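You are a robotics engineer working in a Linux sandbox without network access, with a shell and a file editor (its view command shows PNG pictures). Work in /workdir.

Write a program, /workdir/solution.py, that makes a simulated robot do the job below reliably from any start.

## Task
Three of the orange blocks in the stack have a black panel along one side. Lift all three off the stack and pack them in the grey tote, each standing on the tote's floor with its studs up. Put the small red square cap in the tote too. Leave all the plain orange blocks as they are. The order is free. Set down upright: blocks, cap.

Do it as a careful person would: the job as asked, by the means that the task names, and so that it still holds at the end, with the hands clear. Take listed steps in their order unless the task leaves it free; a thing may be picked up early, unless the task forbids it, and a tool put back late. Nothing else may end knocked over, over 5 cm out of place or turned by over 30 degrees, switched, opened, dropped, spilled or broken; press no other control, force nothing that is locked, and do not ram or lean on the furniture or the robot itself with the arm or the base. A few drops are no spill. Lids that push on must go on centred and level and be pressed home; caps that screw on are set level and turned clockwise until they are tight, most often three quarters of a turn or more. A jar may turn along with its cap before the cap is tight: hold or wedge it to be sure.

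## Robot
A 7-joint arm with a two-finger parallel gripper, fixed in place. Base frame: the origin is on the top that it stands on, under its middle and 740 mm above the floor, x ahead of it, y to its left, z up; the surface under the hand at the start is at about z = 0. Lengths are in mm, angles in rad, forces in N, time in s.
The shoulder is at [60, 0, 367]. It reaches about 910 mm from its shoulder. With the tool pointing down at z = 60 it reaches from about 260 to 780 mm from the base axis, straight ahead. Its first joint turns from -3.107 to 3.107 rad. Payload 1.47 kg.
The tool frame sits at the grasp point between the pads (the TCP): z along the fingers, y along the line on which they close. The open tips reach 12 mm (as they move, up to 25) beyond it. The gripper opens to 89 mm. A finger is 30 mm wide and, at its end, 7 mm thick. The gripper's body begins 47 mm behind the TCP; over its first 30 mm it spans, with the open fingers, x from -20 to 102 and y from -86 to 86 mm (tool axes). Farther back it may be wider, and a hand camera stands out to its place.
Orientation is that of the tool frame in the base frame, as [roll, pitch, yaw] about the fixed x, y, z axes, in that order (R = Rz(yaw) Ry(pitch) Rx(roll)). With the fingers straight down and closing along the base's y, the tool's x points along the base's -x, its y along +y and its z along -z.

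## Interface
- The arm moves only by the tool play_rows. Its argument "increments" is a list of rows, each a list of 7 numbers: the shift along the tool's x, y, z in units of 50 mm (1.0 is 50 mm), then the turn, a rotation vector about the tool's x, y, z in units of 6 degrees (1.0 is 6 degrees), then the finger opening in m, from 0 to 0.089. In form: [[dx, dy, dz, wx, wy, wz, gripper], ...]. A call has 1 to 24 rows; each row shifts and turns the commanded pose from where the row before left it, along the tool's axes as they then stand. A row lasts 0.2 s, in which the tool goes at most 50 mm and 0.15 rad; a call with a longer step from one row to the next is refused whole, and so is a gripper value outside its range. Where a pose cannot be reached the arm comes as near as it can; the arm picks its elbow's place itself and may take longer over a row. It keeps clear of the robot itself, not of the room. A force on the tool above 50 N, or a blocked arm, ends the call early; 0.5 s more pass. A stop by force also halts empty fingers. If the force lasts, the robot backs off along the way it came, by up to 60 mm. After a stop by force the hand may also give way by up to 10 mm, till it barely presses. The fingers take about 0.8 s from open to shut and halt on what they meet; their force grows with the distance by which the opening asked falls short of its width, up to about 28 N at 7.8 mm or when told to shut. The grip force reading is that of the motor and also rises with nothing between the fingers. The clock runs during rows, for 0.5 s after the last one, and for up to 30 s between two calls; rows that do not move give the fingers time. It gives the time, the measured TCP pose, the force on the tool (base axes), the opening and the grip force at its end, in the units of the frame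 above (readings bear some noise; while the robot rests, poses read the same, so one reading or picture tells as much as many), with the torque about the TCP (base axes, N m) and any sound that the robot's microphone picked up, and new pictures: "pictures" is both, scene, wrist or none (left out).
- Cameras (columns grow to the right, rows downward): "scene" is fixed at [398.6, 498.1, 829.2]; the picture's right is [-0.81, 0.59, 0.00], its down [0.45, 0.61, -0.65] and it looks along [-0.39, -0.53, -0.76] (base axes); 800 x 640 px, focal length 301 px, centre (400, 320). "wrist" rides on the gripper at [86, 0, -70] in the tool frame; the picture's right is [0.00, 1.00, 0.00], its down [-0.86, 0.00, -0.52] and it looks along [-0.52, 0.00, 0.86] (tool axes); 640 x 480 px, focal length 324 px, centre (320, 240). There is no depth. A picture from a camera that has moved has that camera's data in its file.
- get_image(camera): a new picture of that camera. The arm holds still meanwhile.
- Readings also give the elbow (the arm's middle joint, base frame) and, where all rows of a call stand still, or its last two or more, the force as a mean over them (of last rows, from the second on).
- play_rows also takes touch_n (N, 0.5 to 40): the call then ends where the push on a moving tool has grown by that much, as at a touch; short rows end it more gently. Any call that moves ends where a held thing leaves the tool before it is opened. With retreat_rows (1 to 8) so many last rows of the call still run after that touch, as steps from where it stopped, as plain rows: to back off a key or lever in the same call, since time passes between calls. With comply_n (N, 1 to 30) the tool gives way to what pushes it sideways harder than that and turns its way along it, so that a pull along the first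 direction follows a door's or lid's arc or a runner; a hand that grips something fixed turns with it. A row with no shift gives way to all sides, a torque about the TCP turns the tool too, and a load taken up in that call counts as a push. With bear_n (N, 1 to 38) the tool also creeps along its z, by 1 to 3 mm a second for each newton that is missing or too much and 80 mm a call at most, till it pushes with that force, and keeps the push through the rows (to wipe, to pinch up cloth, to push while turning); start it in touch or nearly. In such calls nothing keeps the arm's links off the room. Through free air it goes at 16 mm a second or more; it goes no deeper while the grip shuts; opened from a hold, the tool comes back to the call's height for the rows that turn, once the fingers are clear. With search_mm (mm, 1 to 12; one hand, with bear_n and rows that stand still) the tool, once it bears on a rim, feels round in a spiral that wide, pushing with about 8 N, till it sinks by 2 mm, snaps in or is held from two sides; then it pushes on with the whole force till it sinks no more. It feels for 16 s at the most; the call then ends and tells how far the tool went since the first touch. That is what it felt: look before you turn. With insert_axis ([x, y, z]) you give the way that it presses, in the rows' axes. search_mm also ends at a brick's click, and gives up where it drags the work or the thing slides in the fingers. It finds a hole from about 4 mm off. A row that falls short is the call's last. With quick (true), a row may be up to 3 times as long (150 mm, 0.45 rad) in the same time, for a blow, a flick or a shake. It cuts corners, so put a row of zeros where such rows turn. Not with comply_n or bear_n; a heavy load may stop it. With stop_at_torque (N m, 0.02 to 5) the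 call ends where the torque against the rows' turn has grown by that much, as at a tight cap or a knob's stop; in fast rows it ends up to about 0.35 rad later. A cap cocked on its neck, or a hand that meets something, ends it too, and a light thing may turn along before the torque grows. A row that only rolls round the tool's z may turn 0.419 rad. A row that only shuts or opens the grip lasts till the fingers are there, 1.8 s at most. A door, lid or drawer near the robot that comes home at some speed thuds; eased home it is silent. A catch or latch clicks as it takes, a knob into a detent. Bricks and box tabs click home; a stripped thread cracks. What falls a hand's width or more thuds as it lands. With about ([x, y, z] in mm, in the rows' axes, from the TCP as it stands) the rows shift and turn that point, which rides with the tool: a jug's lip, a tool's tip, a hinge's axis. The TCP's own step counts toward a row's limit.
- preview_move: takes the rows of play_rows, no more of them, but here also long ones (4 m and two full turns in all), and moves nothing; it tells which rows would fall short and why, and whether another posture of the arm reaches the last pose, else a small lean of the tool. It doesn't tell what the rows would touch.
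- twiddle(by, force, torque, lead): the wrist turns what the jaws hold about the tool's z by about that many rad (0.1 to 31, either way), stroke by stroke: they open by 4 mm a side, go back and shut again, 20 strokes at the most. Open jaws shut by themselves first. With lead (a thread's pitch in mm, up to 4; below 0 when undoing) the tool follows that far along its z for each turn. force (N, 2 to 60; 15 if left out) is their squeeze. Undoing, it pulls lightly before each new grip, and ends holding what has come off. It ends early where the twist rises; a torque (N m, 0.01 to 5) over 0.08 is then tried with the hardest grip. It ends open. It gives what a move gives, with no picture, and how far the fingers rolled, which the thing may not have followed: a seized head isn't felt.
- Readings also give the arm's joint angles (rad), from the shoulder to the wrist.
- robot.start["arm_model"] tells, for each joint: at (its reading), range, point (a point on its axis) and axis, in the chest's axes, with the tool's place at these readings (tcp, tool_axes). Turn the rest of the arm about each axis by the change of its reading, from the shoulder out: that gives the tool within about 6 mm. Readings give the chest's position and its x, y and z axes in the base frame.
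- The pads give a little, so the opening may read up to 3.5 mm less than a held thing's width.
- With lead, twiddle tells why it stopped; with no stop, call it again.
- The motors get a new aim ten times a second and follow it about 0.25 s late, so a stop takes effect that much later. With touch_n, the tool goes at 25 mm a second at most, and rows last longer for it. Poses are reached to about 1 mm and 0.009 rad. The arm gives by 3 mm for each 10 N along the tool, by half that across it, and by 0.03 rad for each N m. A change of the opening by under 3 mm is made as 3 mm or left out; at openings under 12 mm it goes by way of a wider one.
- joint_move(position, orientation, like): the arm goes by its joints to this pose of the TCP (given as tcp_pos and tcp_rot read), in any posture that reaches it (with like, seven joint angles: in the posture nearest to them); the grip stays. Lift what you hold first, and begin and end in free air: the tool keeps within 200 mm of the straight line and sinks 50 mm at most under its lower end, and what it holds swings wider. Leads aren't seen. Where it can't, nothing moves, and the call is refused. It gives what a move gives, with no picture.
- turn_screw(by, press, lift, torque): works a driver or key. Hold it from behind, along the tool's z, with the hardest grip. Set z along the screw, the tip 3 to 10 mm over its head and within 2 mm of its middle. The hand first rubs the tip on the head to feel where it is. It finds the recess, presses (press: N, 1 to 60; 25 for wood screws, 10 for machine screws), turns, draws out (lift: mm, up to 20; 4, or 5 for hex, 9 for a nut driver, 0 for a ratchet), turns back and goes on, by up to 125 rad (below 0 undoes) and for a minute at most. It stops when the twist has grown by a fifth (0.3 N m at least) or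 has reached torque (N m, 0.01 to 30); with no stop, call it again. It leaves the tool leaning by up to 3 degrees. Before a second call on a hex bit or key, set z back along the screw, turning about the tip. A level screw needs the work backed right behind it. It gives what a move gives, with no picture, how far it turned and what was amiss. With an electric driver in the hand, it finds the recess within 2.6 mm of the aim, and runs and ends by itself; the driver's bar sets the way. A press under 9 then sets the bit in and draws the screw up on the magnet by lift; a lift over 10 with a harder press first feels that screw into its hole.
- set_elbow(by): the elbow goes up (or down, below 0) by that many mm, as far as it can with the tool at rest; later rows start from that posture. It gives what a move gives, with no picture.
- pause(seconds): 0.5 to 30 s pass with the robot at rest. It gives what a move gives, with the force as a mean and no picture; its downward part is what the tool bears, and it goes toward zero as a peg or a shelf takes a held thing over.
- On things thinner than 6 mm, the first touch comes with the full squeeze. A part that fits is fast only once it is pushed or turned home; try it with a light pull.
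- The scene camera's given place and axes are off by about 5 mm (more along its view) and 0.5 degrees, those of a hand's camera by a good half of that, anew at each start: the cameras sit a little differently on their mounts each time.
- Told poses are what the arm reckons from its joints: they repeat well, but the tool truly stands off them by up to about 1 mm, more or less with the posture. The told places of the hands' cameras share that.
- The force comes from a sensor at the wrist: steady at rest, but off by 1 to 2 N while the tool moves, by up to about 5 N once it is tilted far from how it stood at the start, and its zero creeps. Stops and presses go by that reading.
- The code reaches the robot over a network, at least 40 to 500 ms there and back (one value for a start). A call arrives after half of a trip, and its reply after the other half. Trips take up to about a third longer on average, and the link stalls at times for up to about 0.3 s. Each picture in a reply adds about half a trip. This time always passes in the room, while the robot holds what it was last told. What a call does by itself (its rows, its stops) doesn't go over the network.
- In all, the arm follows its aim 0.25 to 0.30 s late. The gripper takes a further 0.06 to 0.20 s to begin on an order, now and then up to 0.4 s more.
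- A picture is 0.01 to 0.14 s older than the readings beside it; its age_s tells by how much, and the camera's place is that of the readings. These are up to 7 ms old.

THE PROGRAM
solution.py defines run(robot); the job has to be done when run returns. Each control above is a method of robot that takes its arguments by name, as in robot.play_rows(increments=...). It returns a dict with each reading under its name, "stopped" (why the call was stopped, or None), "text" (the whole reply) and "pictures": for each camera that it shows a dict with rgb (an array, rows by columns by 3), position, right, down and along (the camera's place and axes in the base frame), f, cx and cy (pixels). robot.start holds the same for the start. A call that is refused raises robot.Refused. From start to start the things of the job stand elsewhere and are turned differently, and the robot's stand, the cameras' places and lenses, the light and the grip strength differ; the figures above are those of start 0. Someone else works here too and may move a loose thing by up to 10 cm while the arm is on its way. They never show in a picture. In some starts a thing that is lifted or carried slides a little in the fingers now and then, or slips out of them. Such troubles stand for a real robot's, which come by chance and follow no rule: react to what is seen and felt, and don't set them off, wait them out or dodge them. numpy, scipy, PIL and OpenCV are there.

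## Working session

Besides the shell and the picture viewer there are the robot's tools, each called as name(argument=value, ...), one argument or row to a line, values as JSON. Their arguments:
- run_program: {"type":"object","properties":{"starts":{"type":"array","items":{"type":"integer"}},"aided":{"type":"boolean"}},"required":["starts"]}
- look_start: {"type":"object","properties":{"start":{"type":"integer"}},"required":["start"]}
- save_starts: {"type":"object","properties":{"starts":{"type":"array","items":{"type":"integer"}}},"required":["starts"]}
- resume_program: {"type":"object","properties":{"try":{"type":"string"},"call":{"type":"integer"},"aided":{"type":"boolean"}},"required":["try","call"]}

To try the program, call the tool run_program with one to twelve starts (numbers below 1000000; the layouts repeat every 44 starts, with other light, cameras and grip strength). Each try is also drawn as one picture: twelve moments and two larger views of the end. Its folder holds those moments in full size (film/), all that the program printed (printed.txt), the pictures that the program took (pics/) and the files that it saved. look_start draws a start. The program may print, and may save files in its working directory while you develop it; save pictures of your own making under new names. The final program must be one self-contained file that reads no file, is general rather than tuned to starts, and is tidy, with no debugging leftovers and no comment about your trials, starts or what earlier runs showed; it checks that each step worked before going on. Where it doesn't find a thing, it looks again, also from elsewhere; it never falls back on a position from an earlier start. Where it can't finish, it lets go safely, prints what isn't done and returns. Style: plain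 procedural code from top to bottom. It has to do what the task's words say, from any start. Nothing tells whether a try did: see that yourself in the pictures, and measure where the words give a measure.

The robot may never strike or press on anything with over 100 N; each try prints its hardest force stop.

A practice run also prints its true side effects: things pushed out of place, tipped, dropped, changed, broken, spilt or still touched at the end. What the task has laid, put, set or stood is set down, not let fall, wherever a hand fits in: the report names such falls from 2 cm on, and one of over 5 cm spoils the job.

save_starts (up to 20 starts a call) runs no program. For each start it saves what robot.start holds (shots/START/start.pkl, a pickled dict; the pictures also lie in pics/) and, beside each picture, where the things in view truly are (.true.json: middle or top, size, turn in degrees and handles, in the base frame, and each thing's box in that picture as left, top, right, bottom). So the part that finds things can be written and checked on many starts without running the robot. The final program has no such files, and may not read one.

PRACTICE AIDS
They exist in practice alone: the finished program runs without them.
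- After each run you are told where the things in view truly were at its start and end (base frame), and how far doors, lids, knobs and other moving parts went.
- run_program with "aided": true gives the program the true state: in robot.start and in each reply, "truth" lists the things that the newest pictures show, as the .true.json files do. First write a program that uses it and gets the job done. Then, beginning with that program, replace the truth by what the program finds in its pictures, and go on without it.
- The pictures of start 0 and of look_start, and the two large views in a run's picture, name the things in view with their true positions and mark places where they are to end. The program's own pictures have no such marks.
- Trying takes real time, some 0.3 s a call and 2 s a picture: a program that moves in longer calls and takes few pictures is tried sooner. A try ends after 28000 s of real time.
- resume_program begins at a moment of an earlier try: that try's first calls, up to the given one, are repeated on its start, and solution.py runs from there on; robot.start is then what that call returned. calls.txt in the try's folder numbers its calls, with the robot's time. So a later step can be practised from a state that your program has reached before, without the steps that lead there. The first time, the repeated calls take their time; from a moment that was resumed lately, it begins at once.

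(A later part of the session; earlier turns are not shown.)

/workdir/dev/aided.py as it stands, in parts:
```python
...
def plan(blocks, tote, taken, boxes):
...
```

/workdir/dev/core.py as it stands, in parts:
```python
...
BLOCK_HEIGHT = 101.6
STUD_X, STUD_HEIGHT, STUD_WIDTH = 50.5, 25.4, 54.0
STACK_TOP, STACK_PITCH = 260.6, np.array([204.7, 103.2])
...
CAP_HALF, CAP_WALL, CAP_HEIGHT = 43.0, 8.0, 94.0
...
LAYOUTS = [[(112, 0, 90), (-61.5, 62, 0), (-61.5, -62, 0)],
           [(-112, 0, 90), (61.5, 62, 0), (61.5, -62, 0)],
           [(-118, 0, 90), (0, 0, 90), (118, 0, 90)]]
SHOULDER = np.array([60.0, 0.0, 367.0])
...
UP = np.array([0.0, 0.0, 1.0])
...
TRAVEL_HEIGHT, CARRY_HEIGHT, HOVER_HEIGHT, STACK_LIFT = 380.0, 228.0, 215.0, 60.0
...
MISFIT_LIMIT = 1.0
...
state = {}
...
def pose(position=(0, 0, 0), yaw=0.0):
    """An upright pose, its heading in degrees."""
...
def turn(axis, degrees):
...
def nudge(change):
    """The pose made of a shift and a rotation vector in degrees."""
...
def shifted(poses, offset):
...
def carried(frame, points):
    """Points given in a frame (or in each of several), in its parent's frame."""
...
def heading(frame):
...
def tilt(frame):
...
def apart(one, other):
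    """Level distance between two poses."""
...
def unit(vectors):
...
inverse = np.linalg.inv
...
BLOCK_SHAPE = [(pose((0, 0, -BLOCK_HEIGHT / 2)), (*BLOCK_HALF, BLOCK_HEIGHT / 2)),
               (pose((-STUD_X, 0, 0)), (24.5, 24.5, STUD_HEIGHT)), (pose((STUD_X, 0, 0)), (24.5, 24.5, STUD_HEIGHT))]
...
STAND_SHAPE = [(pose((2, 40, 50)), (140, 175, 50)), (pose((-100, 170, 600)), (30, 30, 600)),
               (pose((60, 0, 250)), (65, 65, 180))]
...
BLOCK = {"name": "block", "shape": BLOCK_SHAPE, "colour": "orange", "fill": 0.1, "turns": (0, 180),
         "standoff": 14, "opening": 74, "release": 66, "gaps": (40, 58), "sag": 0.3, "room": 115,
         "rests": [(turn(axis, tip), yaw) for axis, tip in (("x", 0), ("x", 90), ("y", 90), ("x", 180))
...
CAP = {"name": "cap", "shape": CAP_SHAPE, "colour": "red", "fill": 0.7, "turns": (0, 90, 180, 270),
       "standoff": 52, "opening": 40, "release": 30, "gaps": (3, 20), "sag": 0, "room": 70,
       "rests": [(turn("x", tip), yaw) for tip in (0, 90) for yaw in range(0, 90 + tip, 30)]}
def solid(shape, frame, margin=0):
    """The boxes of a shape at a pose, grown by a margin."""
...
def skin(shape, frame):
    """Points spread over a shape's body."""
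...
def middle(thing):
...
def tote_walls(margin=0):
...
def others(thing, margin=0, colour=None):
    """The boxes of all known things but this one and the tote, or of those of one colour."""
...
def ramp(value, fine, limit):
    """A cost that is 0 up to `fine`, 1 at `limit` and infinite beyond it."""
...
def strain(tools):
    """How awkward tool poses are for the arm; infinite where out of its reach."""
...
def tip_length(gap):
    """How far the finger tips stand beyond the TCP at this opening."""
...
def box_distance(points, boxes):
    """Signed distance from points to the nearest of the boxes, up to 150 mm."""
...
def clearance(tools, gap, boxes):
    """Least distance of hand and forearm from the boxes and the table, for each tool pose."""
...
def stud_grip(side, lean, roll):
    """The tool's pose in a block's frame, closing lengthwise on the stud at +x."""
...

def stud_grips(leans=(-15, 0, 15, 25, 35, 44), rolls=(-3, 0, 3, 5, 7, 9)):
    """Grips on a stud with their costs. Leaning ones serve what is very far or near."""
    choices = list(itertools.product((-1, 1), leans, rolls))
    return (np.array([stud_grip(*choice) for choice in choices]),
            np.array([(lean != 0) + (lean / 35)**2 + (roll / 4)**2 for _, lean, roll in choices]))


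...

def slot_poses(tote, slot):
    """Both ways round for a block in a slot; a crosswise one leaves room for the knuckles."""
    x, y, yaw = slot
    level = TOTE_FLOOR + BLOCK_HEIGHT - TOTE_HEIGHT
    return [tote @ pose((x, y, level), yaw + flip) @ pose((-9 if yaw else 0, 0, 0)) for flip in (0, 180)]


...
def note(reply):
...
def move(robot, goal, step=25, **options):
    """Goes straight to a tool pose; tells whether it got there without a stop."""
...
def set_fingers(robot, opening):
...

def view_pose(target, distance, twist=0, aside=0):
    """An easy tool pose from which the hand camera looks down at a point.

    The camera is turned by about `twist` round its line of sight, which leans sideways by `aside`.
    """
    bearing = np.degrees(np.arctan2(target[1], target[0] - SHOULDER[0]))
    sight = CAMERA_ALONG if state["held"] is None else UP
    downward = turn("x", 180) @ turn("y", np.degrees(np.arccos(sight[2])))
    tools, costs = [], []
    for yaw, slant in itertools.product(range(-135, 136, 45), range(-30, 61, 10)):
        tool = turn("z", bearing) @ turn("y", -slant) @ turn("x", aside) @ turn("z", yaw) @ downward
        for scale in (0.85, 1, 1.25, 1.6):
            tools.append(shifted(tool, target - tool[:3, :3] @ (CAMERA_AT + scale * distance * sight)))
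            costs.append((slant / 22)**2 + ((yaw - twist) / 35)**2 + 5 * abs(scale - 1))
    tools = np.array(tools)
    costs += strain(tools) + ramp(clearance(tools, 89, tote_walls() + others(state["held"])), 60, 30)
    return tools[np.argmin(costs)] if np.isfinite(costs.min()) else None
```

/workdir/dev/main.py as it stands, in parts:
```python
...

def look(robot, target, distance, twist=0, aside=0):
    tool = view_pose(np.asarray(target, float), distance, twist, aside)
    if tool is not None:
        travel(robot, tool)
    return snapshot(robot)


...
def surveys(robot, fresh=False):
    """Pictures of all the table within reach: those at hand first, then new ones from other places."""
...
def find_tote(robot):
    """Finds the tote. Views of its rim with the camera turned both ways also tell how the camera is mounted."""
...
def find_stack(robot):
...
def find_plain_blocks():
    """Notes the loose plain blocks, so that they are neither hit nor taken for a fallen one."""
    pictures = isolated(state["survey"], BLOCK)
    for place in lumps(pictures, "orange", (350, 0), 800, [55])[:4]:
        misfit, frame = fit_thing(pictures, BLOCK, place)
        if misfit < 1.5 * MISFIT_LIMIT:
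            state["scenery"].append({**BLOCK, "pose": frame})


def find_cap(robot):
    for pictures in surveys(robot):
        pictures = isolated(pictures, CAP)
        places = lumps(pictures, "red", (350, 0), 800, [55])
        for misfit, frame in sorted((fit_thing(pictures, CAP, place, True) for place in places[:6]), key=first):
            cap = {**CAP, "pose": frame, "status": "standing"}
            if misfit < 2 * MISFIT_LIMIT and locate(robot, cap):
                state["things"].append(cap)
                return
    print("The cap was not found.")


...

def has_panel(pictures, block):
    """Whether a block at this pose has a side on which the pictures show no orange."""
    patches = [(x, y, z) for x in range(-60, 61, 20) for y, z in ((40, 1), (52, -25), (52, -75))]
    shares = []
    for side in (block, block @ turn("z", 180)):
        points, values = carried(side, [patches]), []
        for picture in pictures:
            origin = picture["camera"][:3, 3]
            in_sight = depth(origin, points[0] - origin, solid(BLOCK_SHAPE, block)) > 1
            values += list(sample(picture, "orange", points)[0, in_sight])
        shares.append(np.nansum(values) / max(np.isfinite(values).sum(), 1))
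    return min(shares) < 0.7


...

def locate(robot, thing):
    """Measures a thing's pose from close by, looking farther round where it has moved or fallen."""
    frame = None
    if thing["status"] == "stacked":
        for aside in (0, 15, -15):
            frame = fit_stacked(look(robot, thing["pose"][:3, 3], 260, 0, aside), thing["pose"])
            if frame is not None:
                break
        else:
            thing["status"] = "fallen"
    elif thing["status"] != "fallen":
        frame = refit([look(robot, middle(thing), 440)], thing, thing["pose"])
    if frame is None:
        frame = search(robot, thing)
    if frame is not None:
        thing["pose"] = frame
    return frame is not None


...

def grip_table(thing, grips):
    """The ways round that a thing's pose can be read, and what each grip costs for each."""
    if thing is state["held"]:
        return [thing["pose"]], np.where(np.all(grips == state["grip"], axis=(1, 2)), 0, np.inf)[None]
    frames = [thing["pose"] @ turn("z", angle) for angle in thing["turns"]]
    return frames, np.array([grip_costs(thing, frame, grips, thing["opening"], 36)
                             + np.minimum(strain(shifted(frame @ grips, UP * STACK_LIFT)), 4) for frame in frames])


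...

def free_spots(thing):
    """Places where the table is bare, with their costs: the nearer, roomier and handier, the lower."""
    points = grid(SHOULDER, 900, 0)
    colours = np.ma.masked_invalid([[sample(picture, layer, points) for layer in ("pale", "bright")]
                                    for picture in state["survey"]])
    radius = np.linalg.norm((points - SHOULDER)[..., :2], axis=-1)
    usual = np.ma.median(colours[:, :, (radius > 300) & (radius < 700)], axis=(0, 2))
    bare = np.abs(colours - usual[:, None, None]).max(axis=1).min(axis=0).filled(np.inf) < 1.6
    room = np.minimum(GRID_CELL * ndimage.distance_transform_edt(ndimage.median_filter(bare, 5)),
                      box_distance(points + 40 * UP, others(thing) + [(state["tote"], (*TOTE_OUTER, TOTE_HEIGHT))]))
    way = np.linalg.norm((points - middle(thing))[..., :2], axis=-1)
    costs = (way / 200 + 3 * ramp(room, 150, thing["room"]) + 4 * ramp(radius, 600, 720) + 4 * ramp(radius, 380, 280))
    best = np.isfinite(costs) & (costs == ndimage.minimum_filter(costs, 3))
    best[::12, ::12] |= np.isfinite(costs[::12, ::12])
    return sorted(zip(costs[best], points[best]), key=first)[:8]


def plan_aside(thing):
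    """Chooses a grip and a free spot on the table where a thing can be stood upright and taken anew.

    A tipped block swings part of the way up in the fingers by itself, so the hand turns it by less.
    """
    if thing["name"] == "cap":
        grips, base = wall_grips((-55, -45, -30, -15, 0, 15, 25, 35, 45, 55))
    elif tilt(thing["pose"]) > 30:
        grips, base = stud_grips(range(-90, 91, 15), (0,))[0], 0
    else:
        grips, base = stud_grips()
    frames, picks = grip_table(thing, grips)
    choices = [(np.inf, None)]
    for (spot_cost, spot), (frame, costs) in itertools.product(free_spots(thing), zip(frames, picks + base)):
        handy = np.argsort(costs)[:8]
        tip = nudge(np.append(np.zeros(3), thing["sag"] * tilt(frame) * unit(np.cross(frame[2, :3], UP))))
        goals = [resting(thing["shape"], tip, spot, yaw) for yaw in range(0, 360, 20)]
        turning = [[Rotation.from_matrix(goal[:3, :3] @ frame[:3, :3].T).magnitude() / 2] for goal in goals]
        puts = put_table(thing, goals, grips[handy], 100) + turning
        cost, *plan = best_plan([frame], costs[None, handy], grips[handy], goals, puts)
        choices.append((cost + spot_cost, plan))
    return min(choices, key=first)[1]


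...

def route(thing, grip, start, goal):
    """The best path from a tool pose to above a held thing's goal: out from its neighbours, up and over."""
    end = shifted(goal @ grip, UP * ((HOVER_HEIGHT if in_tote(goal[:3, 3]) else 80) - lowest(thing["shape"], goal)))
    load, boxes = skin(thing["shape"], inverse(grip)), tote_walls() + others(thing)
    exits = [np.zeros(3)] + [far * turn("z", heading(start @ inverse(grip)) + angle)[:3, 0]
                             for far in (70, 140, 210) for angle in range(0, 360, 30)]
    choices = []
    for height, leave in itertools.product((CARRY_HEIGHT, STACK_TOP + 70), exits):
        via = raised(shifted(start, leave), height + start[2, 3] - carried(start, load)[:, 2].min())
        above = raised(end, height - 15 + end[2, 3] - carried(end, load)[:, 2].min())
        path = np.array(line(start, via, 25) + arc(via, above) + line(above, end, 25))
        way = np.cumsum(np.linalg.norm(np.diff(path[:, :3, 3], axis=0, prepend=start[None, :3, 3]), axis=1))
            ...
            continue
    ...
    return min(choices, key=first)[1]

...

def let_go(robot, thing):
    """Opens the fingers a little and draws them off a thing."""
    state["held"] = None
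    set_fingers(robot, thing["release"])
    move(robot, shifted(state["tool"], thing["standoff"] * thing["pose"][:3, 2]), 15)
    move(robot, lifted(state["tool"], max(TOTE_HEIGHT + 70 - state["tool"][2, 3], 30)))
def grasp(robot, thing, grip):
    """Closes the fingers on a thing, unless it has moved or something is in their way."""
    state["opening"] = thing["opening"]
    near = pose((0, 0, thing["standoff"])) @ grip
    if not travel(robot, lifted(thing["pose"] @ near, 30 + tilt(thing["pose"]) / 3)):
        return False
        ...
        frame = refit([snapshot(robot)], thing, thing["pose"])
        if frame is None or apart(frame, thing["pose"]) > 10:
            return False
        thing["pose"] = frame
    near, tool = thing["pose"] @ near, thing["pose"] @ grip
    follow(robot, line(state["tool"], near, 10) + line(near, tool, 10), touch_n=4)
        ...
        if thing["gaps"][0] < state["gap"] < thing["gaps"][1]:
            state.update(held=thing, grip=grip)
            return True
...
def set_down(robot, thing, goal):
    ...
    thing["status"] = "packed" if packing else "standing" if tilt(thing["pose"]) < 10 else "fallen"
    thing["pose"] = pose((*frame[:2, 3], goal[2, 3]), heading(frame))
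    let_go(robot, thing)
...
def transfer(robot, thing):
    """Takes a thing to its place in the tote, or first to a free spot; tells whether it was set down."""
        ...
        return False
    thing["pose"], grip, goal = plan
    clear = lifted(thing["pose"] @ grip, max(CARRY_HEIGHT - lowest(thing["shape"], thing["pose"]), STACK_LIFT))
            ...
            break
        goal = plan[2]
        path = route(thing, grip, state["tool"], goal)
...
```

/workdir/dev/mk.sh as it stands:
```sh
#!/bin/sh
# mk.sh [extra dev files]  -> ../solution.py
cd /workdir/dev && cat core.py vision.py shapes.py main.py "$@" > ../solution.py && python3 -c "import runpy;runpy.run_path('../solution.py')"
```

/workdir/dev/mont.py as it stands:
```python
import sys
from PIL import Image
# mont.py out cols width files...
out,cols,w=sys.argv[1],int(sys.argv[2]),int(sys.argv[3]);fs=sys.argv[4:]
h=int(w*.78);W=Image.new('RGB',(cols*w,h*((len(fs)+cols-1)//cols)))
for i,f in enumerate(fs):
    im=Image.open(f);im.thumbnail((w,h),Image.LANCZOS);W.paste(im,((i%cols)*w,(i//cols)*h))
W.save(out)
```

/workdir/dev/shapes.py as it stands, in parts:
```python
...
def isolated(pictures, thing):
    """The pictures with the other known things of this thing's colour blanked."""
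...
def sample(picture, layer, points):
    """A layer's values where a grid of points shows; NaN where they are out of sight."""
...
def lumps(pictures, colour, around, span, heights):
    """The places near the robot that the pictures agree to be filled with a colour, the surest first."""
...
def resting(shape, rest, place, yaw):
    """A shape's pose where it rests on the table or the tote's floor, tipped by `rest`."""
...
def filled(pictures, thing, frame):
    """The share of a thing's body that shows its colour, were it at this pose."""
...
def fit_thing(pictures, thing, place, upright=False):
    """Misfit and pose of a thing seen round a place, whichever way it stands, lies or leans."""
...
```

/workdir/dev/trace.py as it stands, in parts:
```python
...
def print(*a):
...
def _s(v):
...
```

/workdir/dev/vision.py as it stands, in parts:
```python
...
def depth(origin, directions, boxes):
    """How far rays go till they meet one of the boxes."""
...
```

View /tmp/a.png

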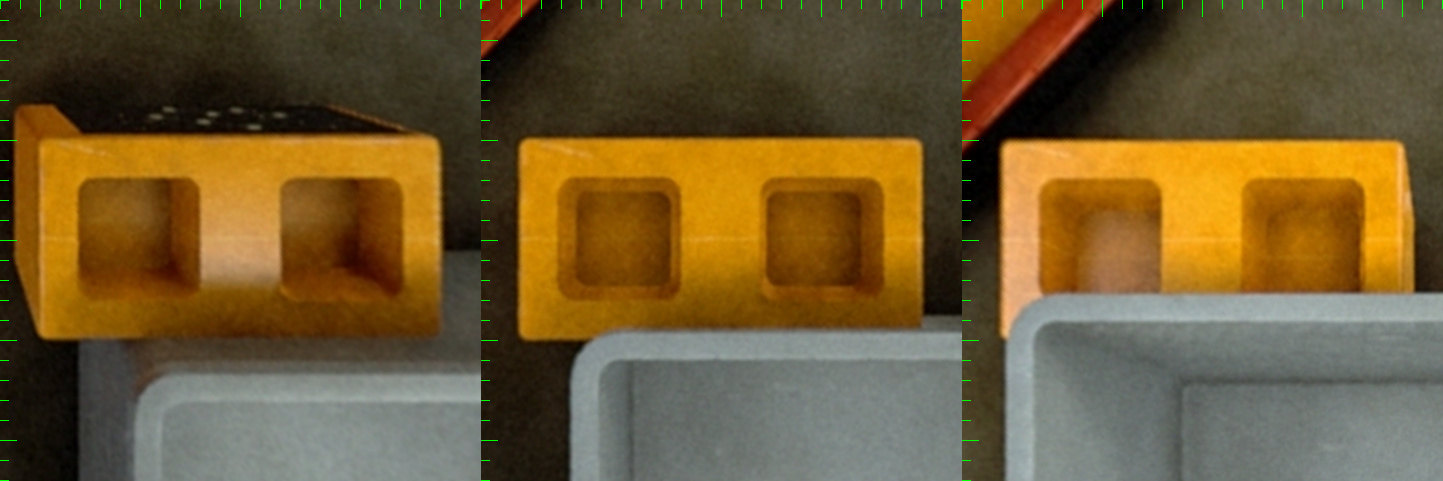

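```bash
cd /workdir/dev && python3 - <<'E'
s=open('core.py').read()
s=s.replace('''"standoff": 14, "opening": 74, "release": 66, "gaps": (40, 58),''','''"height": BLOCK_HEIGHT, "opening": 74, "release": 66, "gaps": (30, 58),''')
s=s.replace('''"standoff": 52, "opening": 40,''','''"height": CAP_HEIGHT, "opening": 40,''')
s=s.replace('''STUD_X, STUD_HEIGHT, STUD_WIDTH = 50.5, 25.4, 54.0''','''STUD_X, STUD_HEIGHT, STUD_WIDTH, SOCKET_WIDTH = 50.5, 25.4, 54.0, 60.0''')
a=s.index('def stud_grips('); b=s.index('def slot_poses')
s=s[:a]+'''def wall_grip(side, lean, mouth, wall, reach):
    """The tool's pose closing along x on a wall, with a finger as deep in the mouth beside it as it fits."""
    cos, tan = np.cos(np.radians(lean)), np.tan(np.radians(abs(lean))) + 1e-9
    deep = min(reach * cos, (mouth - 10 - 15 / cos - 15 * cos) / tan)
    ahead = np.sign(lean) * (15 / cos + deep * tan - 15 * cos) / 2
    return (turn("z", 90 * side) @ pose((ahead, 0, -deep)) @ turn("x", 180) @ turn("y", lean)
            @ pose((0, 0, -tip_length(wall))))


def top_grips(thing):
    """Grips on a block's stud or the cap's rim, with their costs. Leaning ones serve what is far, near or tipped."""
    tipped = tilt(thing["pose"]) > 30
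    if thing["name"] == "cap":
        choices = list(itertools.product((-1, 1), (-55, -45, -30, -15, 0, 15, 25, 35, 45, 55), [0]))
        grips = [pose((CAP_HALF - CAP_WALL / 2, 0, 0)) @ wall_grip(side, lean, 2 * (CAP_HALF - CAP_WALL), CAP_WALL, 40)
                 for side, lean, _ in choices]
    else:
        choices = list(itertools.product((-1, 1), range(-90, 91, 15), [0]) if tipped else
                       itertools.product((-1, 1), (-15, 0, 15, 25, 35, 44), (-3, 0, 3, 5, 7, 9)))
        grips = [stud_grip(*choice) for choice in choices]
    costs = [0 if tipped else (lean != 0) + (lean / 35)**2 + (roll / 4)**2 for _, lean, roll in choices]
    return np.array(grips), np.array(costs)


def underside_grips(thing):
    """Grips on the web between a block's two sockets, or on the wall of the cap's one."""
    if thing["name"] == "cap":
        x, wall, reach = (CAP_HALF + SOCKET_WIDTH / 2) / 2, CAP_HALF - SOCKET_WIDTH / 2, 20
    else:
        x, wall, reach = 0, 2 * STUD_X - SOCKET_WIDTH, 40
    return np.array([pose((x, 0, -thing["height"])) @ turn("x", 180) @ wall_grip(side, lean, SOCKET_WIDTH, wall, reach)
                     for side in (-1, 1) for lean in range(-48, 49, 12)])


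def drawn_off(thing, grips):
    """Grips shifted along the thing's axis till the finger tips are clear of its top or its underside."""
    tips = carried(grips, [(-15, 0, 24), (15, 0, 24)])[..., 2]
    way = np.where(grips[..., 2, 3] > -thing["height"] / 2,
                   13 - tips.min(axis=-1), -13 - thing["height"] - tips.max(axis=-1))
    return shifted(grips, way[..., None] * UP)


def grip_costs(thing, frame, grips, gap, lift):
    """What it costs to hold a thing at this pose by each grip, to come and go, and to be `lift` above."""
    tools, boxes = frame @ grips, tote_walls() + others(thing)
    room = np.min([clearance(poses, gap, boxes)
                   for poses in (tools, frame @ drawn_off(thing, grips), shifted(tools, UP * lift / 2))], axis=0)
    return strain(tools) + strain(shifted(tools, UP * lift)) + 2 * ramp(room, 18, 5)


'''+s[b:]
s=s.replace('''def view_pose(target, distance, twist=0, aside=0):''','''def view_pose(target, distance, twist=0, aside=0, outward=0):''')
s=s.replace('''    The camera is turned by about `twist` round its line of sight, which leans sideways by `aside`.''','''    The camera is turned by about `twist` round its line of sight, which leans by `aside` and about `outward`.''')
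s=s.replace("costs.append((slant / 22)**2","costs.append(((slant - outward) / 22)**2")
open('core.py','w').write(s)

s=open('main.py').read()
s=s.replace('''def look(robot, target, distance, twist=0, aside=0):
    tool = view_pose(np.asarray(target, float), distance, twist, aside)''','''def look(robot, target, *view):
    tool = view_pose(target, *view)''')
a=s.index('def has_panel('); b=s.index('def locate(')
s=s[:a]+'''def panel_shares(pictures, block):
    """For both long sides of a block: how much of a panel there would not be orange; NaN if out of sight."""
    patches = [(x, y, z) for x in range(-60, 61, 20) for y, z in ((40, 1), (52, -25), (52, -65))]
    shares = []
    for side in (block, block @ turn("z", 180)):
        points, values = carried(side, [patches]), []
        for picture in pictures:
            origin = picture["camera"][:3, 3]
            in_sight = depth(origin, points[0] - origin, solid(BLOCK_SHAPE, block)) > 1
            values += list(sample(picture, "orange", points)[0, in_sight])
        shares.append(1 - np.nanmean(values) if np.isfinite(values).sum() > 7 else np.nan)
    return np.array(shares)


def examine(robot, thing, place):
    """Looks at a place from three sides; gives the thing's pose if it is what lies there."""
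    pictures = isolated([look(robot, place, 430, 0, *lean) for lean in ((30, -10), (0, 35), (-30, -10))], thing)
    for place in lumps(pictures, thing["colour"], place, 100, range(50, 351, 20))[:1]:
        misfit, frame = fit_thing(pictures, thing, place, thing["status"] == "standing")
        if misfit < MISFIT_LIMIT and filled(pictures, thing, frame) > thing["fill"]:
            if thing["name"] == "cap":
                return frame
            shares = panel_shares(pictures, frame)
            if np.any(shares > 0.5) or (not np.all(shares < 0.3) and apart(frame, thing["pose"]) < 350):
                return frame
    return None


def search(robot, thing):
    """Looks for a thing all round where it last was, and then on all the table."""
    spot = middle(thing) * [1, 1, 0]
    nearby = [look(robot, spot, 720, 0, aside) for aside in (-12, 12)]
    for pictures, span in zip(itertools.chain([nearby], surveys(robot, fresh=True)), (450, 1000)):
        places = lumps(isolated(pictures, thing), thing["colour"], spot, span, range(50, 351, 50))
        for place in sorted(places, key=lambda place: np.linalg.norm((place - spot)[:2]))[:2]:
            frame = examine(robot, thing, place)
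            if frame is not None:
                return frame
    return None


'''+s[b:]
s=s.replace('lumps(pictures, "orange", (350, 0), 800, [55])','lumps(pictures, "orange", SHOULDER, 1000, [55])').replace('lumps(pictures, "red", (350, 0), 800, [55])','lumps(pictures, "red", SHOULDER, 1000, [55])')
a=s.index('def grip_table('); b=s.index('def free_spots(')
s=s[:a]+'''def pick_table(thing, grips):
    """What it costs to take a thing by each grip, on each of its like sides."""
    sides = [turn("z", angle) for angle in thing["turns"]]
    if thing is state["held"]:
        return np.array([np.where(np.isclose(side @ grips, state["grip"]).all(axis=(1, 2)), 0, np.inf)
                         for side in sides])
    return np.array([grip_costs(thing, frame, grips, thing["opening"], 36)
                     + np.minimum(strain(shifted(frame @ grips, UP * STACK_LIFT)), 4) for frame in thing["pose"] @ sides])


def put_table(thing, goals, grips, lift):
    """What it costs to set a thing down at each of the goals by each grip."""
    return np.array([grip_costs(thing, goal, grips, thing["release"], lift) for goal in goals])


def best_plan(thing, picks, grips, goals, puts):
    """The cheapest way from a pick to a put: (cost, grip, goal)."""
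    costs = picks.min(axis=0) + puts.min(axis=0)
    best = np.argmin(costs)
    side = turn("z", thing["turns"][np.argmin(picks[:, best])])
    return costs[best], side @ grips[best], goals[np.argmin(puts[:, best])] @ inverse(side)


def plan_block(block):
    """Chooses a grip and a free slot for a block that leave good slots for those still on the stack."""
    grips, base = top_grips(block)
    packed = [other["slot"] for other in state["things"] if other["status"] == "packed" and "slot" in other]
    later = [pick_table(other, grips) for other in state["things"]
             if other["status"] == "stacked" and other is not block]
    picks = pick_table(block, grips)
    choices = [(np.inf, None, None)]
    for layout in LAYOUTS:
        if not set(packed) <= set(layout):
            continue
        goals = {slot: slot_poses(state["tote"], slot) for slot in layout if slot not in packed}
        puts = {slot: base + put_table(block, goals[slot], grips, 215) for slot in goals}
        for slot, *rest in itertools.permutations(goals):
            cost, grip, goal = best_plan(block, picks, grips, goals[slot], puts[slot])
            cost += sum(min(best_plan(block, table, grips, goals[other], puts[other])[0], 50)
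                        for table, other in zip(later, rest))
            if box_distance(skin(BLOCK_SHAPE, goal), others(block)).min() > 0:
                choices.append((cost + (layout is LAYOUTS[-1]), (grip, goal), slot))
    _, plan, block["slot"] = min(choices, key=first)
    return plan


def plan_cap(cap):
    """Chooses a grip for the cap and a stud to stand it on."""
    grips, base = top_grips(cap)
    goals = [block["pose"] @ pose((x, 0, CAP_HEIGHT), angle) for block in state["things"]
             if block["status"] == "packed" for x in (-STUD_X, STUD_X) for angle in cap["turns"]]
    if not goals:
        raise RuntimeError("there is no block in the tote to stand the cap on")
    cost, *plan = best_plan(cap, pick_table(cap, grips), grips, goals, base + put_table(cap, goals, grips, 110))
    return plan if np.isfinite(cost) else None


'''+s[b:]
a=s.index('def plan_aside('); b=s.index('def route(')
s=s[:a]+'''def plan_aside(thing, grips, base, rests):
    """Chooses one of the grips and a free spot on the table where a thing can be left in one of the rests.

    One that is left on its side had best have its top toward the robot.
    """
    picks = (base + pick_table(thing, grips)).ravel()
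    handy = np.argsort(picks)[:min(24, np.isfinite(picks).sum())]
    if not len(handy):
        return None
    grips = np.concatenate([turn("z", angle) @ grips for angle in thing["turns"]])[handy]
    choices = [(np.inf, None)]
    for (cost, spot), rest, yaw in itertools.product(free_spots(thing), rests, range(0, 360, 20)):
        goal = resting(thing["shape"], rest, spot, yaw)
        cost += Rotation.from_matrix((goal @ inverse(thing["pose"]))[:3, :3]).magnitude() / 2
        cost += (tilt(goal) > 60) * (1 + goal[:3, 2] @ unit(spot))
        if cost < min(choices, key=first)[0]:
            costs = picks[handy] + put_table(thing, [goal], grips, 100)[0]
            choices.append((cost + costs.min(), (grips[np.argmin(costs)], goal)))
    return min(choices, key=first)[1]


def plan_move(thing):
    """A grip and a goal: in the tote if one move gets the thing there, else upright or on its side on the table.

    A tipped block swings part of the way up in the fingers by itself, so the hand turns it by less.
    """
    planner = plan_cap if thing["name"] == "cap" else plan_block
    slant = thing["sag"] * min(tilt(thing["pose"]), 90) * unit(np.cross(thing["pose"][2, :3], UP))
    sides = [turn("x", 90) @ turn("z", angle) for angle in thing["turns"]]
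    return ((planner(thing) if tilt(thing["pose"]) < 10 else None)
            or plan_aside(thing, *top_grips(thing), [nudge(np.append(np.zeros(3), slant))])
            or plan_aside(thing, underside_grips(thing), 0, sides))


'''+s[b:]
s=s.replace('''def let_go(robot, thing):
    """Opens the fingers a little and draws them off a thing."""
    state["held"] = None
    set_fingers(robot, thing["release"])
    move(robot, shifted(state["tool"], thing["standoff"] * thing["pose"][:3, 2]), 15)''','''def let_go(robot, thing):
    """Opens the fingers a little and draws them off a thing."""
    state["held"] = None
    set_fingers(robot, thing["release"])
    move(robot, state["tool"] @ inverse(state["grip"]) @ drawn_off(thing, state["grip"]), 15)''')
s=s.replace('''    state["opening"] = thing["opening"]
    near = pose((0, 0, thing["standoff"])) @ grip
''','''    state.update(opening=thing["opening"], grip=grip)
    near = drawn_off(thing, grip)
''')
s=s.replace("state.update(held=thing, grip=grip)",'state["held"] = thing')
s=s.replace('''    thing["pose"], grip, goal = plan''','''    grip, goal = plan''').replace("goal = plan[2]","goal = plan[1]")
s=s.replace('''    thing["pose"] = pose((*frame[:2, 3], goal[2, 3]), heading(frame))''','''    thing["pose"] = shifted(goal, (frame - goal)[:3, 3] * [1, 1, 0])''')
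open('main.py','w').write(s)
E
cat > exp2.py <<'E'

# dev: lay the cap down in several ways and look at it
def run2(robot):
    note(robot.start)
    state.update(opening=89, mount=np.eye(4), held=None, tote=None, survey=[], things=[],
                 scenery=[{"shape": STAND_SHAPE, "colour": "grey", "pose": pose()}])
    find_tote(robot); find_stack(robot); find_plain_blocks(); find_cap(robot)
    cap = state['things'][-1]
    global plan_move
    plan_move = lambda t: plan_aside(t, top_grips(t)[0], 0, [turn("x", 90) @ turn("z", a) for a in t["turns"]])
    transfer(robot, cap); cap['status'] = 'fallen'; set_fingers(robot, 89)
    p = cap['pose']; print('laid', _s(p), p[:3, 2])
    examine(robot, cap, middle(cap))
    for lean in ((0, -30), (45, 0), (-45, 0)): look(robot, middle(cap), 300, 0, *lean)
_run = run2
E
./mk.sh trace.py exp2.py
```

```text
(no output)
```

run_program(
  starts=[7],
  aided=true,
)

```text
start 7: the program ran to its end; ended at 142 s after 57 calls; force stops 0; side effects: marker red tipped; picture: runs/021_start7/film.png
truly, at the start (base frame, mm): star block middle [683.0, 456.0, 222.0], turned 177.0 degrees; crate top [254.0, 390.0, 4.0], turned 135.0 degrees; star block middle [673.0, 252.0, 222.0], turned 177.0 degrees; star block middle [776.0, 247.0, 222.0], turned 177.0 degrees; cap marker middle [473.0, -283.0, 47.0], turned -80.0 degrees
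truly, at the end (base frame, mm): star block middle [683.0, 456.0, 222.0], turned 177.0 degrees; crate top [254.0, 390.0, 4.0], turned 135.0 degrees; star block middle [673.0, 252.0, 222.0], turned 177.0 degrees; star block middle [776.0, 247.0, 222.0], turned 177.0 degrees; cap marker middle [420.0, -115.0, 43.0], turned -80.0 degrees; block middle [673.0, 252.0, 121.0], turned 177.0 degrees; grey tote middle [254.0, 390.0, 90.0], turned 135.0 degrees
```

```bash
cd /workdir/runs/021_start7 && tail -9 log.txt | cut -c1-200; python3 ../../dev/mont.py /tmp/m.png 3 520 $(ls pics/*wrist.png | tail -6)
```

```text
38 c20 locate( cap:standing<471.5 -282.0 94.0 h99.5 t0>) -> True gap 88.9 [0.1s]
52 c23 refit([pic10] cap:standing<472.3 -281.7 94.0 h99.3 t0> <472.3 -281.7 94.0 h99.3 t0>) -> <474.0 -279.2 94.0 h101.0 t0> gap 39.9 [0.0s]
58 c25 grasp( cap:standing<472.3 -281.7 94.0 h99.3 t0> <1.9 -39.0 -10.7 h180.0 t135>) -> True gap 8.0 [0.1s]
   STOP 29 [384.4, -114.6, 82.4] 8.0 [0.5, -2.2, -2.6] stopped in row 5: the force on the tool changed by as much as was aske []
75 c29 lower( cap:standing<474.0 -279.2 94.0 h101.0 t0> <373.7 -118.2 43.0 h100.0 t90> 50) -> True gap 8.0 [0.0s]
laid <374.4 -118.3 43.0 h100.0 t90> [-0.98480775 -0.17364818  0.        ]
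103 c45 fit_thing([pic11 pic12 pic13] cap:fallen<374.4 -118.3 43.0 h100.0 t90> [ 420.7 -110.1   50. ] False) -> [0.19 <465.9 -105.3 43.0 h99.4 t90>] gap 88.9 [0.2s]
   EXAM cap [ 420.7 -110.1   43. ] got [ 419.5 -113.    43. ] 90 true ([420.0, -115.0, 43.0], 90)
END ['block:stacked<775.2 248.0 260.6 h87.1 t0> xNone', 'block:stacked<672.1 253.3 260.6 h87.1 t0> xNone', 'block:stacked<682.6 457.7 260.6 h87.1 t0> xNone', 'cap:fallen<374.4 -118.3 43.0 h100.0 t90> 
```

View /tmp/m.png

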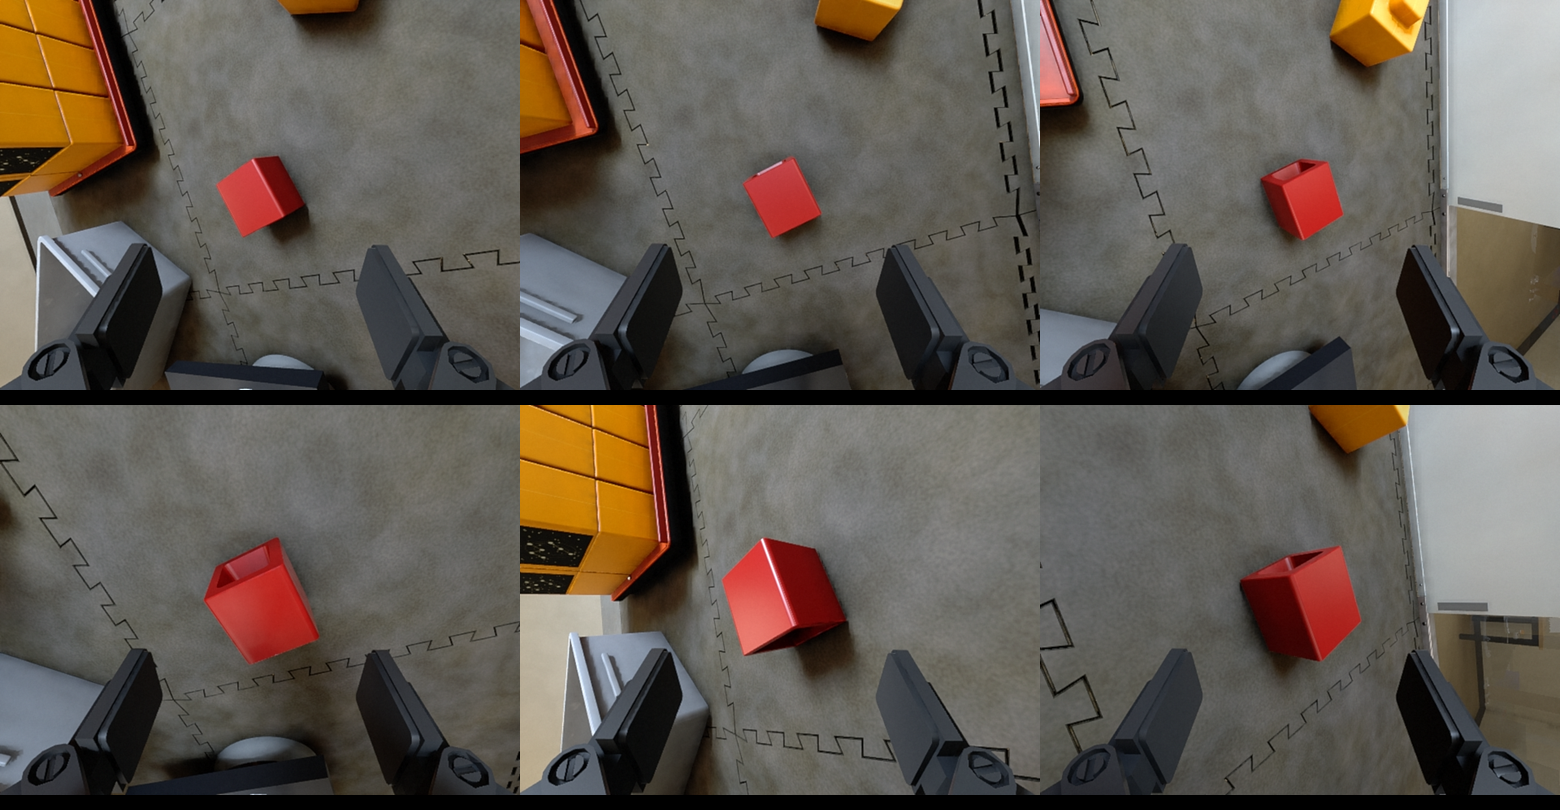

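```bash
cd /workdir/dev && python3 - <<'E'
s=open('main.py').read()
s=s.replace('''        if frame is None or apart(frame, thing["pose"]) > 10:
            return False
        thing["pose"] = frame
''','''        if frame is None or apart(frame, thing["pose"]) > 9:
            return False
''')
s=s.replace('''    pictures = isolated([look(robot, place, 430, 0, *lean) for lean in ((30, -10), (0, 35), (-30, -10))], thing)''','''    leans = ((35, 10), (0, 35), (-35, 10), (0, -25))
    pictures = isolated([look(robot, place, 200 + 2 * thing["room"], 0, *lean) for lean in leans], thing)''').replace("from three sides","from four sides")
open('main.py','w').write(s)
E
cat > exp2.py <<'E'

# dev: lay the cap down in several ways and look at it
def run2(robot):
    note(robot.start)
    state.update(opening=89, mount=np.eye(4), held=None, tote=None, survey=[], things=[],
                 scenery=[{"shape": STAND_SHAPE, "colour": "grey", "pose": pose()}])
    find_tote(robot); find_stack(robot); find_plain_blocks(); find_cap(robot)
    cap = state['things'][-1]
    global plan_move
    sides = [turn("x", 90) @ turn("z", a) for a in cap["turns"]]
    for grips, rests in ((0, sides), (1, [turn('x', 180)]), (1, sides), (0, [np.eye(4)])):
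        plan_move = lambda t: plan_aside(t, underside_grips(t) if grips else top_grips(t)[0], 0, rests)
        ok = transfer(robot, cap); cap['status'] = 'fallen'; set_fingers(robot, 89)
        p = cap['pose']; print('STEP', grips, ok, _s(p), p[:3, 2])
        f = examine(robot, cap, middle(cap))
        if f is None: break
        c = pose((0, 0, -47))
        W = [f @ c @ nudge(np.r_[0, 0, 0, r]) @ inverse(c) for r in Rotation.create_group('O').as_rotvec(degrees=True)]
        cap['pose'] = max(W, key=lambda w: np.trace(w[:3, :3].T @ p[:3, :3]))
_run = run2
E
./mk.sh trace.py exp2.py
```

```text
(no output)
```

run_program(
  starts=[7,14,19],
  aided=true,
)

```text
start 7: the program ran to its end; ended at 355 s after 124 calls; force stops 0; side effects: marker red tipped; picture: runs/022_start7/film.png
truly, at the start (base frame, mm): star block middle [683.0, 456.0, 222.0], turned 177.0 degrees; crate top [254.0, 390.0, 4.0], turned 135.0 degrees; star block middle [673.0, 252.0, 222.0], turned 177.0 degrees; star block middle [776.0, 247.0, 222.0], turned 177.0 degrees; cap marker middle [473.0, -283.0, 47.0], turned -80.0 degrees
truly, at the end (base frame, mm): star block middle [683.0, 456.0, 222.0], turned 177.0 degrees; crate top [254.0, 390.0, 4.0], turned 135.0 degrees; star block middle [673.0, 252.0, 222.0], turned 177.0 degrees; star block middle [776.0, 247.0, 222.0], turned 177.0 degrees; cap marker middle [438.0, -101.0, 43.0], turned 131.0 degrees; block middle [724.0, -337.0, 64.0], turned -122.0 degrees; block middle [673.0, 252.0, 121.0], turned 177.0 degrees

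start 14: the program ran to its end; ended at 352 s after 132 calls; force stops 2, the hardest at 73 N; side effects: marker red tipped; marker blue was pushed out of place; marker red was dropped, not set down; picture: runs/022_start14/film.png
truly, at the start (base frame, mm): star block middle [144.0, 583.0, 222.0], turned -93.0 degrees; crate top [452.0, 123.0, 4.0], turned -21.0 degrees; star block middle [348.0, 573.0, 222.0], turned -93.0 degrees; star block middle [353.0, 676.0, 222.0], turned -93.0 degrees; cap marker middle [833.0, 272.0, 47.0], turned 12.0 degrees; grey tote middle [452.0, 123.0, 90.0], turned -21.0 degrees
truly, at the end (base frame, mm): star block middle [144.0, 583.0, 222.0], turned -93.0 degrees; crate top [452.0, 123.0, 4.0], turned -21.0 degrees; star block middle [348.0, 573.0, 222.0], turned -93.0 degrees; star block middle [353.0, 676.0, 222.0], turned -93.0 degrees; cap marker middle [258.0, -448.0, 43.0], turned -47.0 degrees; cap marker middle [226.0, -565.0, 47.0], turned -34.0 degrees; match timer power switch middle [379.0, -628.0, 50.0], turned to -10.0 degrees (shut -10.0, open 10.0); match timer dial middle [380.0, -688.0, 61.0], turned to 60.0 degrees (shut -60.0, open 60.0); match timer start button middle [380.0, -752.0, 47.0], slid to -0.0 (shut 0.0, open 3.0); match timer middle [410.0, -750.0, 68.0], turned -90.0 degrees; red score button middle [380.0, -796.0, 47.0], slid to -0.0 (shut 0.0, open 3.0); scale middle [20.0, -640.0, 9.0], turned -87.0 degrees; blue score button middle [380.0, -838.0, 47.0], slid to -0.0 (shut 0.0, open 3.0); block middle [41.0, -282.0, 51.0], turned 66.0 degrees
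truly, parts that move: match timer power switch turns from -10 (shut) to 10 (open) degrees: -10 at the start, -10 to -10 on the way, -10 at the end; match timer dial turns from -60 (shut) to 60 (open) degrees: 60 at the start, 60 to 60 on the way, 60 at the end; match timer start button slides from 0 (shut) to 3 (open) mm: -0 at the start, -0 to -0 on the way, -0 at the end; red score button slides from 0 (shut) to 3 (open) mm: -0 at the start, -0 to -0 on the way, -0 at the end; blue score button slides from 0 (shut) to 3 (open) mm: -0 at the start, -0 to -0 on the way, -0 at the end

start 19: the program ran to its end; ended at 274 s after 103 calls; force stops 0; side effects: marker red tipped; picture: runs/022_start19/film.png
truly, at the start (base frame, mm): star block middle [806.0, -333.0, 222.0], turned 87.0 degrees; crate top [507.0, 371.0, 4.0], turned 61.0 degrees; star block middle [602.0, -323.0, 222.0], turned 87.0 degrees; star block middle [597.0, -426.0, 222.0], turned 87.0 degrees; cap marker middle [273.0, -330.0, 47.0], turned 70.0 degrees; block middle [13.0, -374.0, 64.0], turned 148.0 degrees; block middle [593.0, -529.0, 222.0], turned 87.0 degrees
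truly, at the end (base frame, mm): star block middle [806.0, -333.0, 222.0], turned 87.0 degrees; crate top [507.0, 371.0, 4.0], turned 61.0 degrees; star block middle [602.0, -323.0, 222.0], turned 87.0 degrees; star block middle [597.0, -426.0, 222.0], turned 87.0 degrees; cap marker middle [333.0, -460.0, 43.0], turned 29.0 degrees; block middle [587.0, -632.0, 222.0], turned 87.0 degrees; block middle [593.0, -529.0, 222.0], turned 87.0 degrees; block middle [583.0, -735.0, 222.0], turned 87.0 degrees; block middle [578.0, -838.0, 324.0], turned 87.0 degrees; block middle [587.0, -632.0, 121.0], turned 87.0 degrees; block middle [592.0, -529.0, 121.0], turned 87.0 degrees; block middle [578.0, -839.0, 222.0], turned 87.0 degrees; block middle [583.0, -735.0, 121.0], turned 87.0 degrees
```

```bash
cd /workdir/runs; for d in 022*; do echo == $d; grep -E "STEP|EXAM|grasp|STOP|SHORT|fallen.*False\) " $d/log.txt | sed -e 's/\[pic[^]]*\]//' -e 's/: the force.*//' | cut -c1-150; done
```

```text
== 022_start14
54 c25 grasp( cap:standing<831.8 271.9 94.0 h102.2 t0> <39.0 -0.3 -12.5 h-90.0 t145>) -> True gap 8.0 [0.1s]
   STOP 28 [520.6, -253.0, 306.9] 8.0 [1.7, 0.3, -0.1] stopped in row 4
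   SHORT 28 <520.6 -253.0 306.9 h-34.3 t109> goal <368.4 -332.5 162.0 h-55.0 t90> [-1.508  0.548  0.682  1.874  0.909  1.319 -0.864]
   STOP 29 [520.9, -253.2, 372.9] 8.0 [0.3, -1.3, -0.1] stopped in row 3
   SHORT 29 <520.9 -253.2 372.9 h-34.6 t108> goal <520.6 -253.0 380.0 h-34.3 t109> [-1.538  0.435  0.703  1.836  0.953  1.421 -0.761]
   STOP 38 [368.1, -333.2, 116.0] 8.0 [-0.3, -0.9, 0.5] stopped in row 3: the arm was blocked (hand on something outside); the []
STEP 0 True <363.8 -345.1 43.0 h25.0 t90> [-0.34202014 -0.93969262  0.        ]
   STOP 44 [236.0, -350.6, 379.9] 88.8 [0.5, -0.8, 0.9]  ['heard: thud']
   STOP 57 [442.1, -360.5, 330.9] 88.8 [-1.0, 0.4, 0.8] stopped in row 3
135 c58 fit_thing( cap:fallen<363.8 -345.1 43.0 h25.0 t90> [ 279.8 -400.9   50. ] False) -> [0.23 <324.8 -447.8 43.0 h54.3 t90>] gap 88.8 [0.2s]
   EXAM cap [ 379.8 -300.9   43. ] got [ 286.6 -420.4   43. ] 90 true ([287.0, -420.0, 43.0], 90)
164 c66 grasp( cap:fallen<259.2 -458.6 43.0 h64.7 t90> <4.9 -36.5 -97.3 h-0.0 t48>) -> False gap 30.0 [0.0s]
STEP 1 False <259.2 -458.6 43.0 h64.7 t90> [-0.58339666 -0.81218738  0.        ]
210 c83 fit_thing( cap:fallen<259.2 -458.6 43.0 h64.7 t90> [ 276.6 -430.4   50. ] False) -> [0.25 <307.2 -467.2 43.0 h47.7 t90>] gap 88.8 [0.2s]
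   EXAM cap [ 286.6 -420.4   43. ] got [ 272.5 -435.5   43. ] 90 true ([273.0, -434.0, 43.0], 90)
238 c91 grasp( cap:fallen<240.8 -470.3 43.0 h58.1 t90> <4.9 -36.5 -97.3 h180.0 t48>) -> False gap 30.0 [0.0s]
STEP 1 False <240.8 -470.3 43.0 h58.1 t90> [-0.67332348 -0.73934802  0.        ]
283 c108 fit_thing( cap:fallen<240.8 -470.3 43.0 h58.1 t90> [ 262.5 -445.5   50. ] False) -> [0.21 <289.5 -483.5 43.0 h43.2 t90>] gap 88.5 [0.2s]
   EXAM cap [ 272.5 -435.5   43. ] got [ 257.4 -449.2   43. ] 90 true ([258.0, -448.0, 43.0], 90)
   STOP 112 [220.7, -536.8, 71.6] 39.2 [0.6, -0.4, 1.0] stopped in row 5
308 c115 grasp( cap:fallen<223.1 -481.4 43.0 h53.6 t90> <-1.1 -39.0 -3.5 h-0.0 t125>) -> False gap 30.5 [0.0s]
STEP 0 False <223.1 -481.4 43.0 h53.6 t90> [-0.72952911 -0.68394976  0.        ]
352 c132 fit_thing( cap:fallen<223.1 -481.4 43.0 h53.6 t90> [ 257.4 -449.2   50. ] False) -> [0.19 <289.3 -483.6 43.0 h43.1 t90>] gap 88.8 [0.2s]
   EXAM cap [ 257.4 -449.2   43. ] got [ 257.1 -449.3   43. ] 90 true ([258.0, -448.0, 43.0], 90)
== 022_start19
56 c25 grasp( cap:standing<271.7 -328.4 94.0 h-19.3 t0> <39.0 1.1 -3.5 h-90.0 t125>) -> True gap 8.0 [0.1s]
   STOP 29 [222.7, -476.6, 82.1] 8.0 [-0.2, 0.6, 0.4] stopped in row 5
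STEP 0 True <219.3 -475.8 43.0 h-75.0 t90> [-0.8660254  0.5        0.       ]
126 c49 fit_thing( cap:fallen<219.3 -475.8 43.0 h-75.0 t90> [ 260.  -499.3   50. ] False) -> [0.19 <299.7 -521.4 43.0 h60.9 t90>] gap 88.5 [0.2s]
   EXAM cap [ 260.  -499.3   43. ] got [ 258.6 -498.6   43. ] 90 true ([260.0, -500.0, 43.0], 90)
STEP 1 False <217.6 -475.7 43.0 h94.6 t90> [-0.87406134  0.48581558 -0.        ]
173 c66 fit_thing( cap:fallen<217.6 -475.7 43.0 h94.6 t90> [ 258.6 -498.6   50. ] False) -> [0.19 <299.8 -521.3 43.0 h61.0 t90>] gap 88.5 [0.2s]
   EXAM cap [ 258.6 -498.6   43. ] got [ 258.7 -498.5   43. ] 90 true ([260.0, -500.0, 43.0], 90)
STEP 1 False <217.7 -475.7 43.0 h94.6 t90> [-0.87425103  0.48547414 -0.        ]
220 c83 fit_thing( cap:fallen<217.7 -475.7 43.0 h94.6 t90> [ 258.7 -498.5   50. ] False) -> [0.20 <299.8 -521.4 43.0 h60.9 t90>] gap 88.5 [0.2s]
   EXAM cap [ 258.7 -498.5   43. ] got [ 258.7 -498.5   43. ] 90 true ([260.0, -500.0, 43.0], 90)
243 c88 grasp( cap:fallen<217.6 -475.6 43.0 h94.5 t90> <39.0 1.1 -3.5 h-90.0 t125>) -> True gap 8.0 [0.0s]
   STOP 91 [280.0, -533.8, 234.6] 0.0 [0.1, -0.4, 0.2] stopped in row 7: the held thing left the tool; the commanded pose is  ['heard: thud']
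   SHORT 91 <280.0 -533.8 234.6 h-149.9 t125> goal <280.5 -533.2 170.5 h-150.0 t125> [-1.377  0.787 -0.185  1.363  0.939  1.621  0.806]
STEP 0 False <259.6 -500.5 237.9 h-60.1 t0> [-0.00598778  0.00023534  0.99998205]
274 c103 fit_thing( cap:fallen<259.6 -500.5 237.9 h-60.1 t0> [ 359.9 -460.5   50. ] False) -> [0.22 <373.5 -435.8 43.0 h119.4 t90>] gap 88.8 [0.2s]
   EXAM cap [ 259.9 -500.5  190.9] got [ 332.6 -458.9   43. ] 90 true ([333.0, -460.0, 43.0], 90)
== 022_start7
58 c25 grasp( cap:standing<472.4 -281.6 94.0 h99.4 t0> <1.1 -39.0 -3.5 h180.0 t125>) -> True gap 8.0 [0.1s]
   STOP 29 [396.8, -106.1, 82.6] 8.0 [-0.1, -2.2, -2.5] stopped in row 5
STEP 0 True <393.6 -107.7 43.0 h100.0 t90> [-0.98480775 -0.17364818  0.        ]
125 c49 fit_thing( cap:fallen<393.6 -107.7 43.0 h100.0 t90> [439.9 -99.5  50. ] False) -> [0.16 <484.2 -91.7 43.0 h99.7 t90>] gap 88.9 [0.2s]
   EXAM cap [439.9 -99.5  43. ] got [437.8 -99.6  43. ] 90 true ([438.0, -101.0, 43.0], 90)
149 c54 grasp( cap:fallen<391.5 -107.5 43.0 h99.7 t90> <-36.5 -4.9 -97.3 h90.0 t48>) -> True gap 16.8 [0.0s]
   STOP 58 [472.8, -117.2, 97.5] 16.8 [0.1, -1.6, -2.0] stopped in row 5
STEP 1 True <440.2 -99.9 0.0 h160.0 t180> [ 0.  0. -1.]
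216 c78 fit_thing( cap:fallen<440.2 -99.9 0.0 h160.0 t180> [440.2 -99.9  50. ] False) -> [0.22 <441.7 -99.9 94.0 h-19.1 t0>] gap 88.9 [0.2s]
   EXAM cap [440.2 -99.9  47. ] got [441.7 -99.9  47. ] 0 true ([443.0, -102.0, 47.0], 180)
237 c83 grasp( cap:fallen<441.7 -99.9 0.0 h160.9 t180> <36.5 -4.9 -97.3 h-90.0 t48>) -> True gap 16.8 [0.0s]
   STOP 87 [467.5, -141.5, 79.3] 16.8 [0.4, -1.5, -2.8] stopped in row 5
STEP 1 True <408.9 -63.7 43.0 h-95.0 t90> [-0.64278761  0.76604444  0.        ]
310 c107 fit_thing( cap:fallen<408.9 -63.7 43.0 h-95.0 t90> [439.1 -99.7  50. ] False) -> [0.19 <467.4 -135.2 43.0 h40.1 t90>] gap 88.9 [0.2s]
   EXAM cap [439.1 -99.7  43. ] got [437.2 -99.2  43. ] 90 true ([438.0, -101.0, 43.0], 90)
STEP 0 False <406.9 -63.3 43.0 h73.7 t90> [-0.64403273  0.76499793 -0.        ]
354 c124 fit_thing( cap:fallen<406.9 -63.3 43.0 h73.7 t90> [437.2 -99.2  50. ] False) -> [0.17 <467.6 -135.0 43.0 h40.2 t90>] gap 88.9 [0.2s]
   EXAM cap [437.2 -99.2  43. ] got [437.3 -99.1  43. ] 90 true ([438.0, -101.0, 43.0], 90)
```

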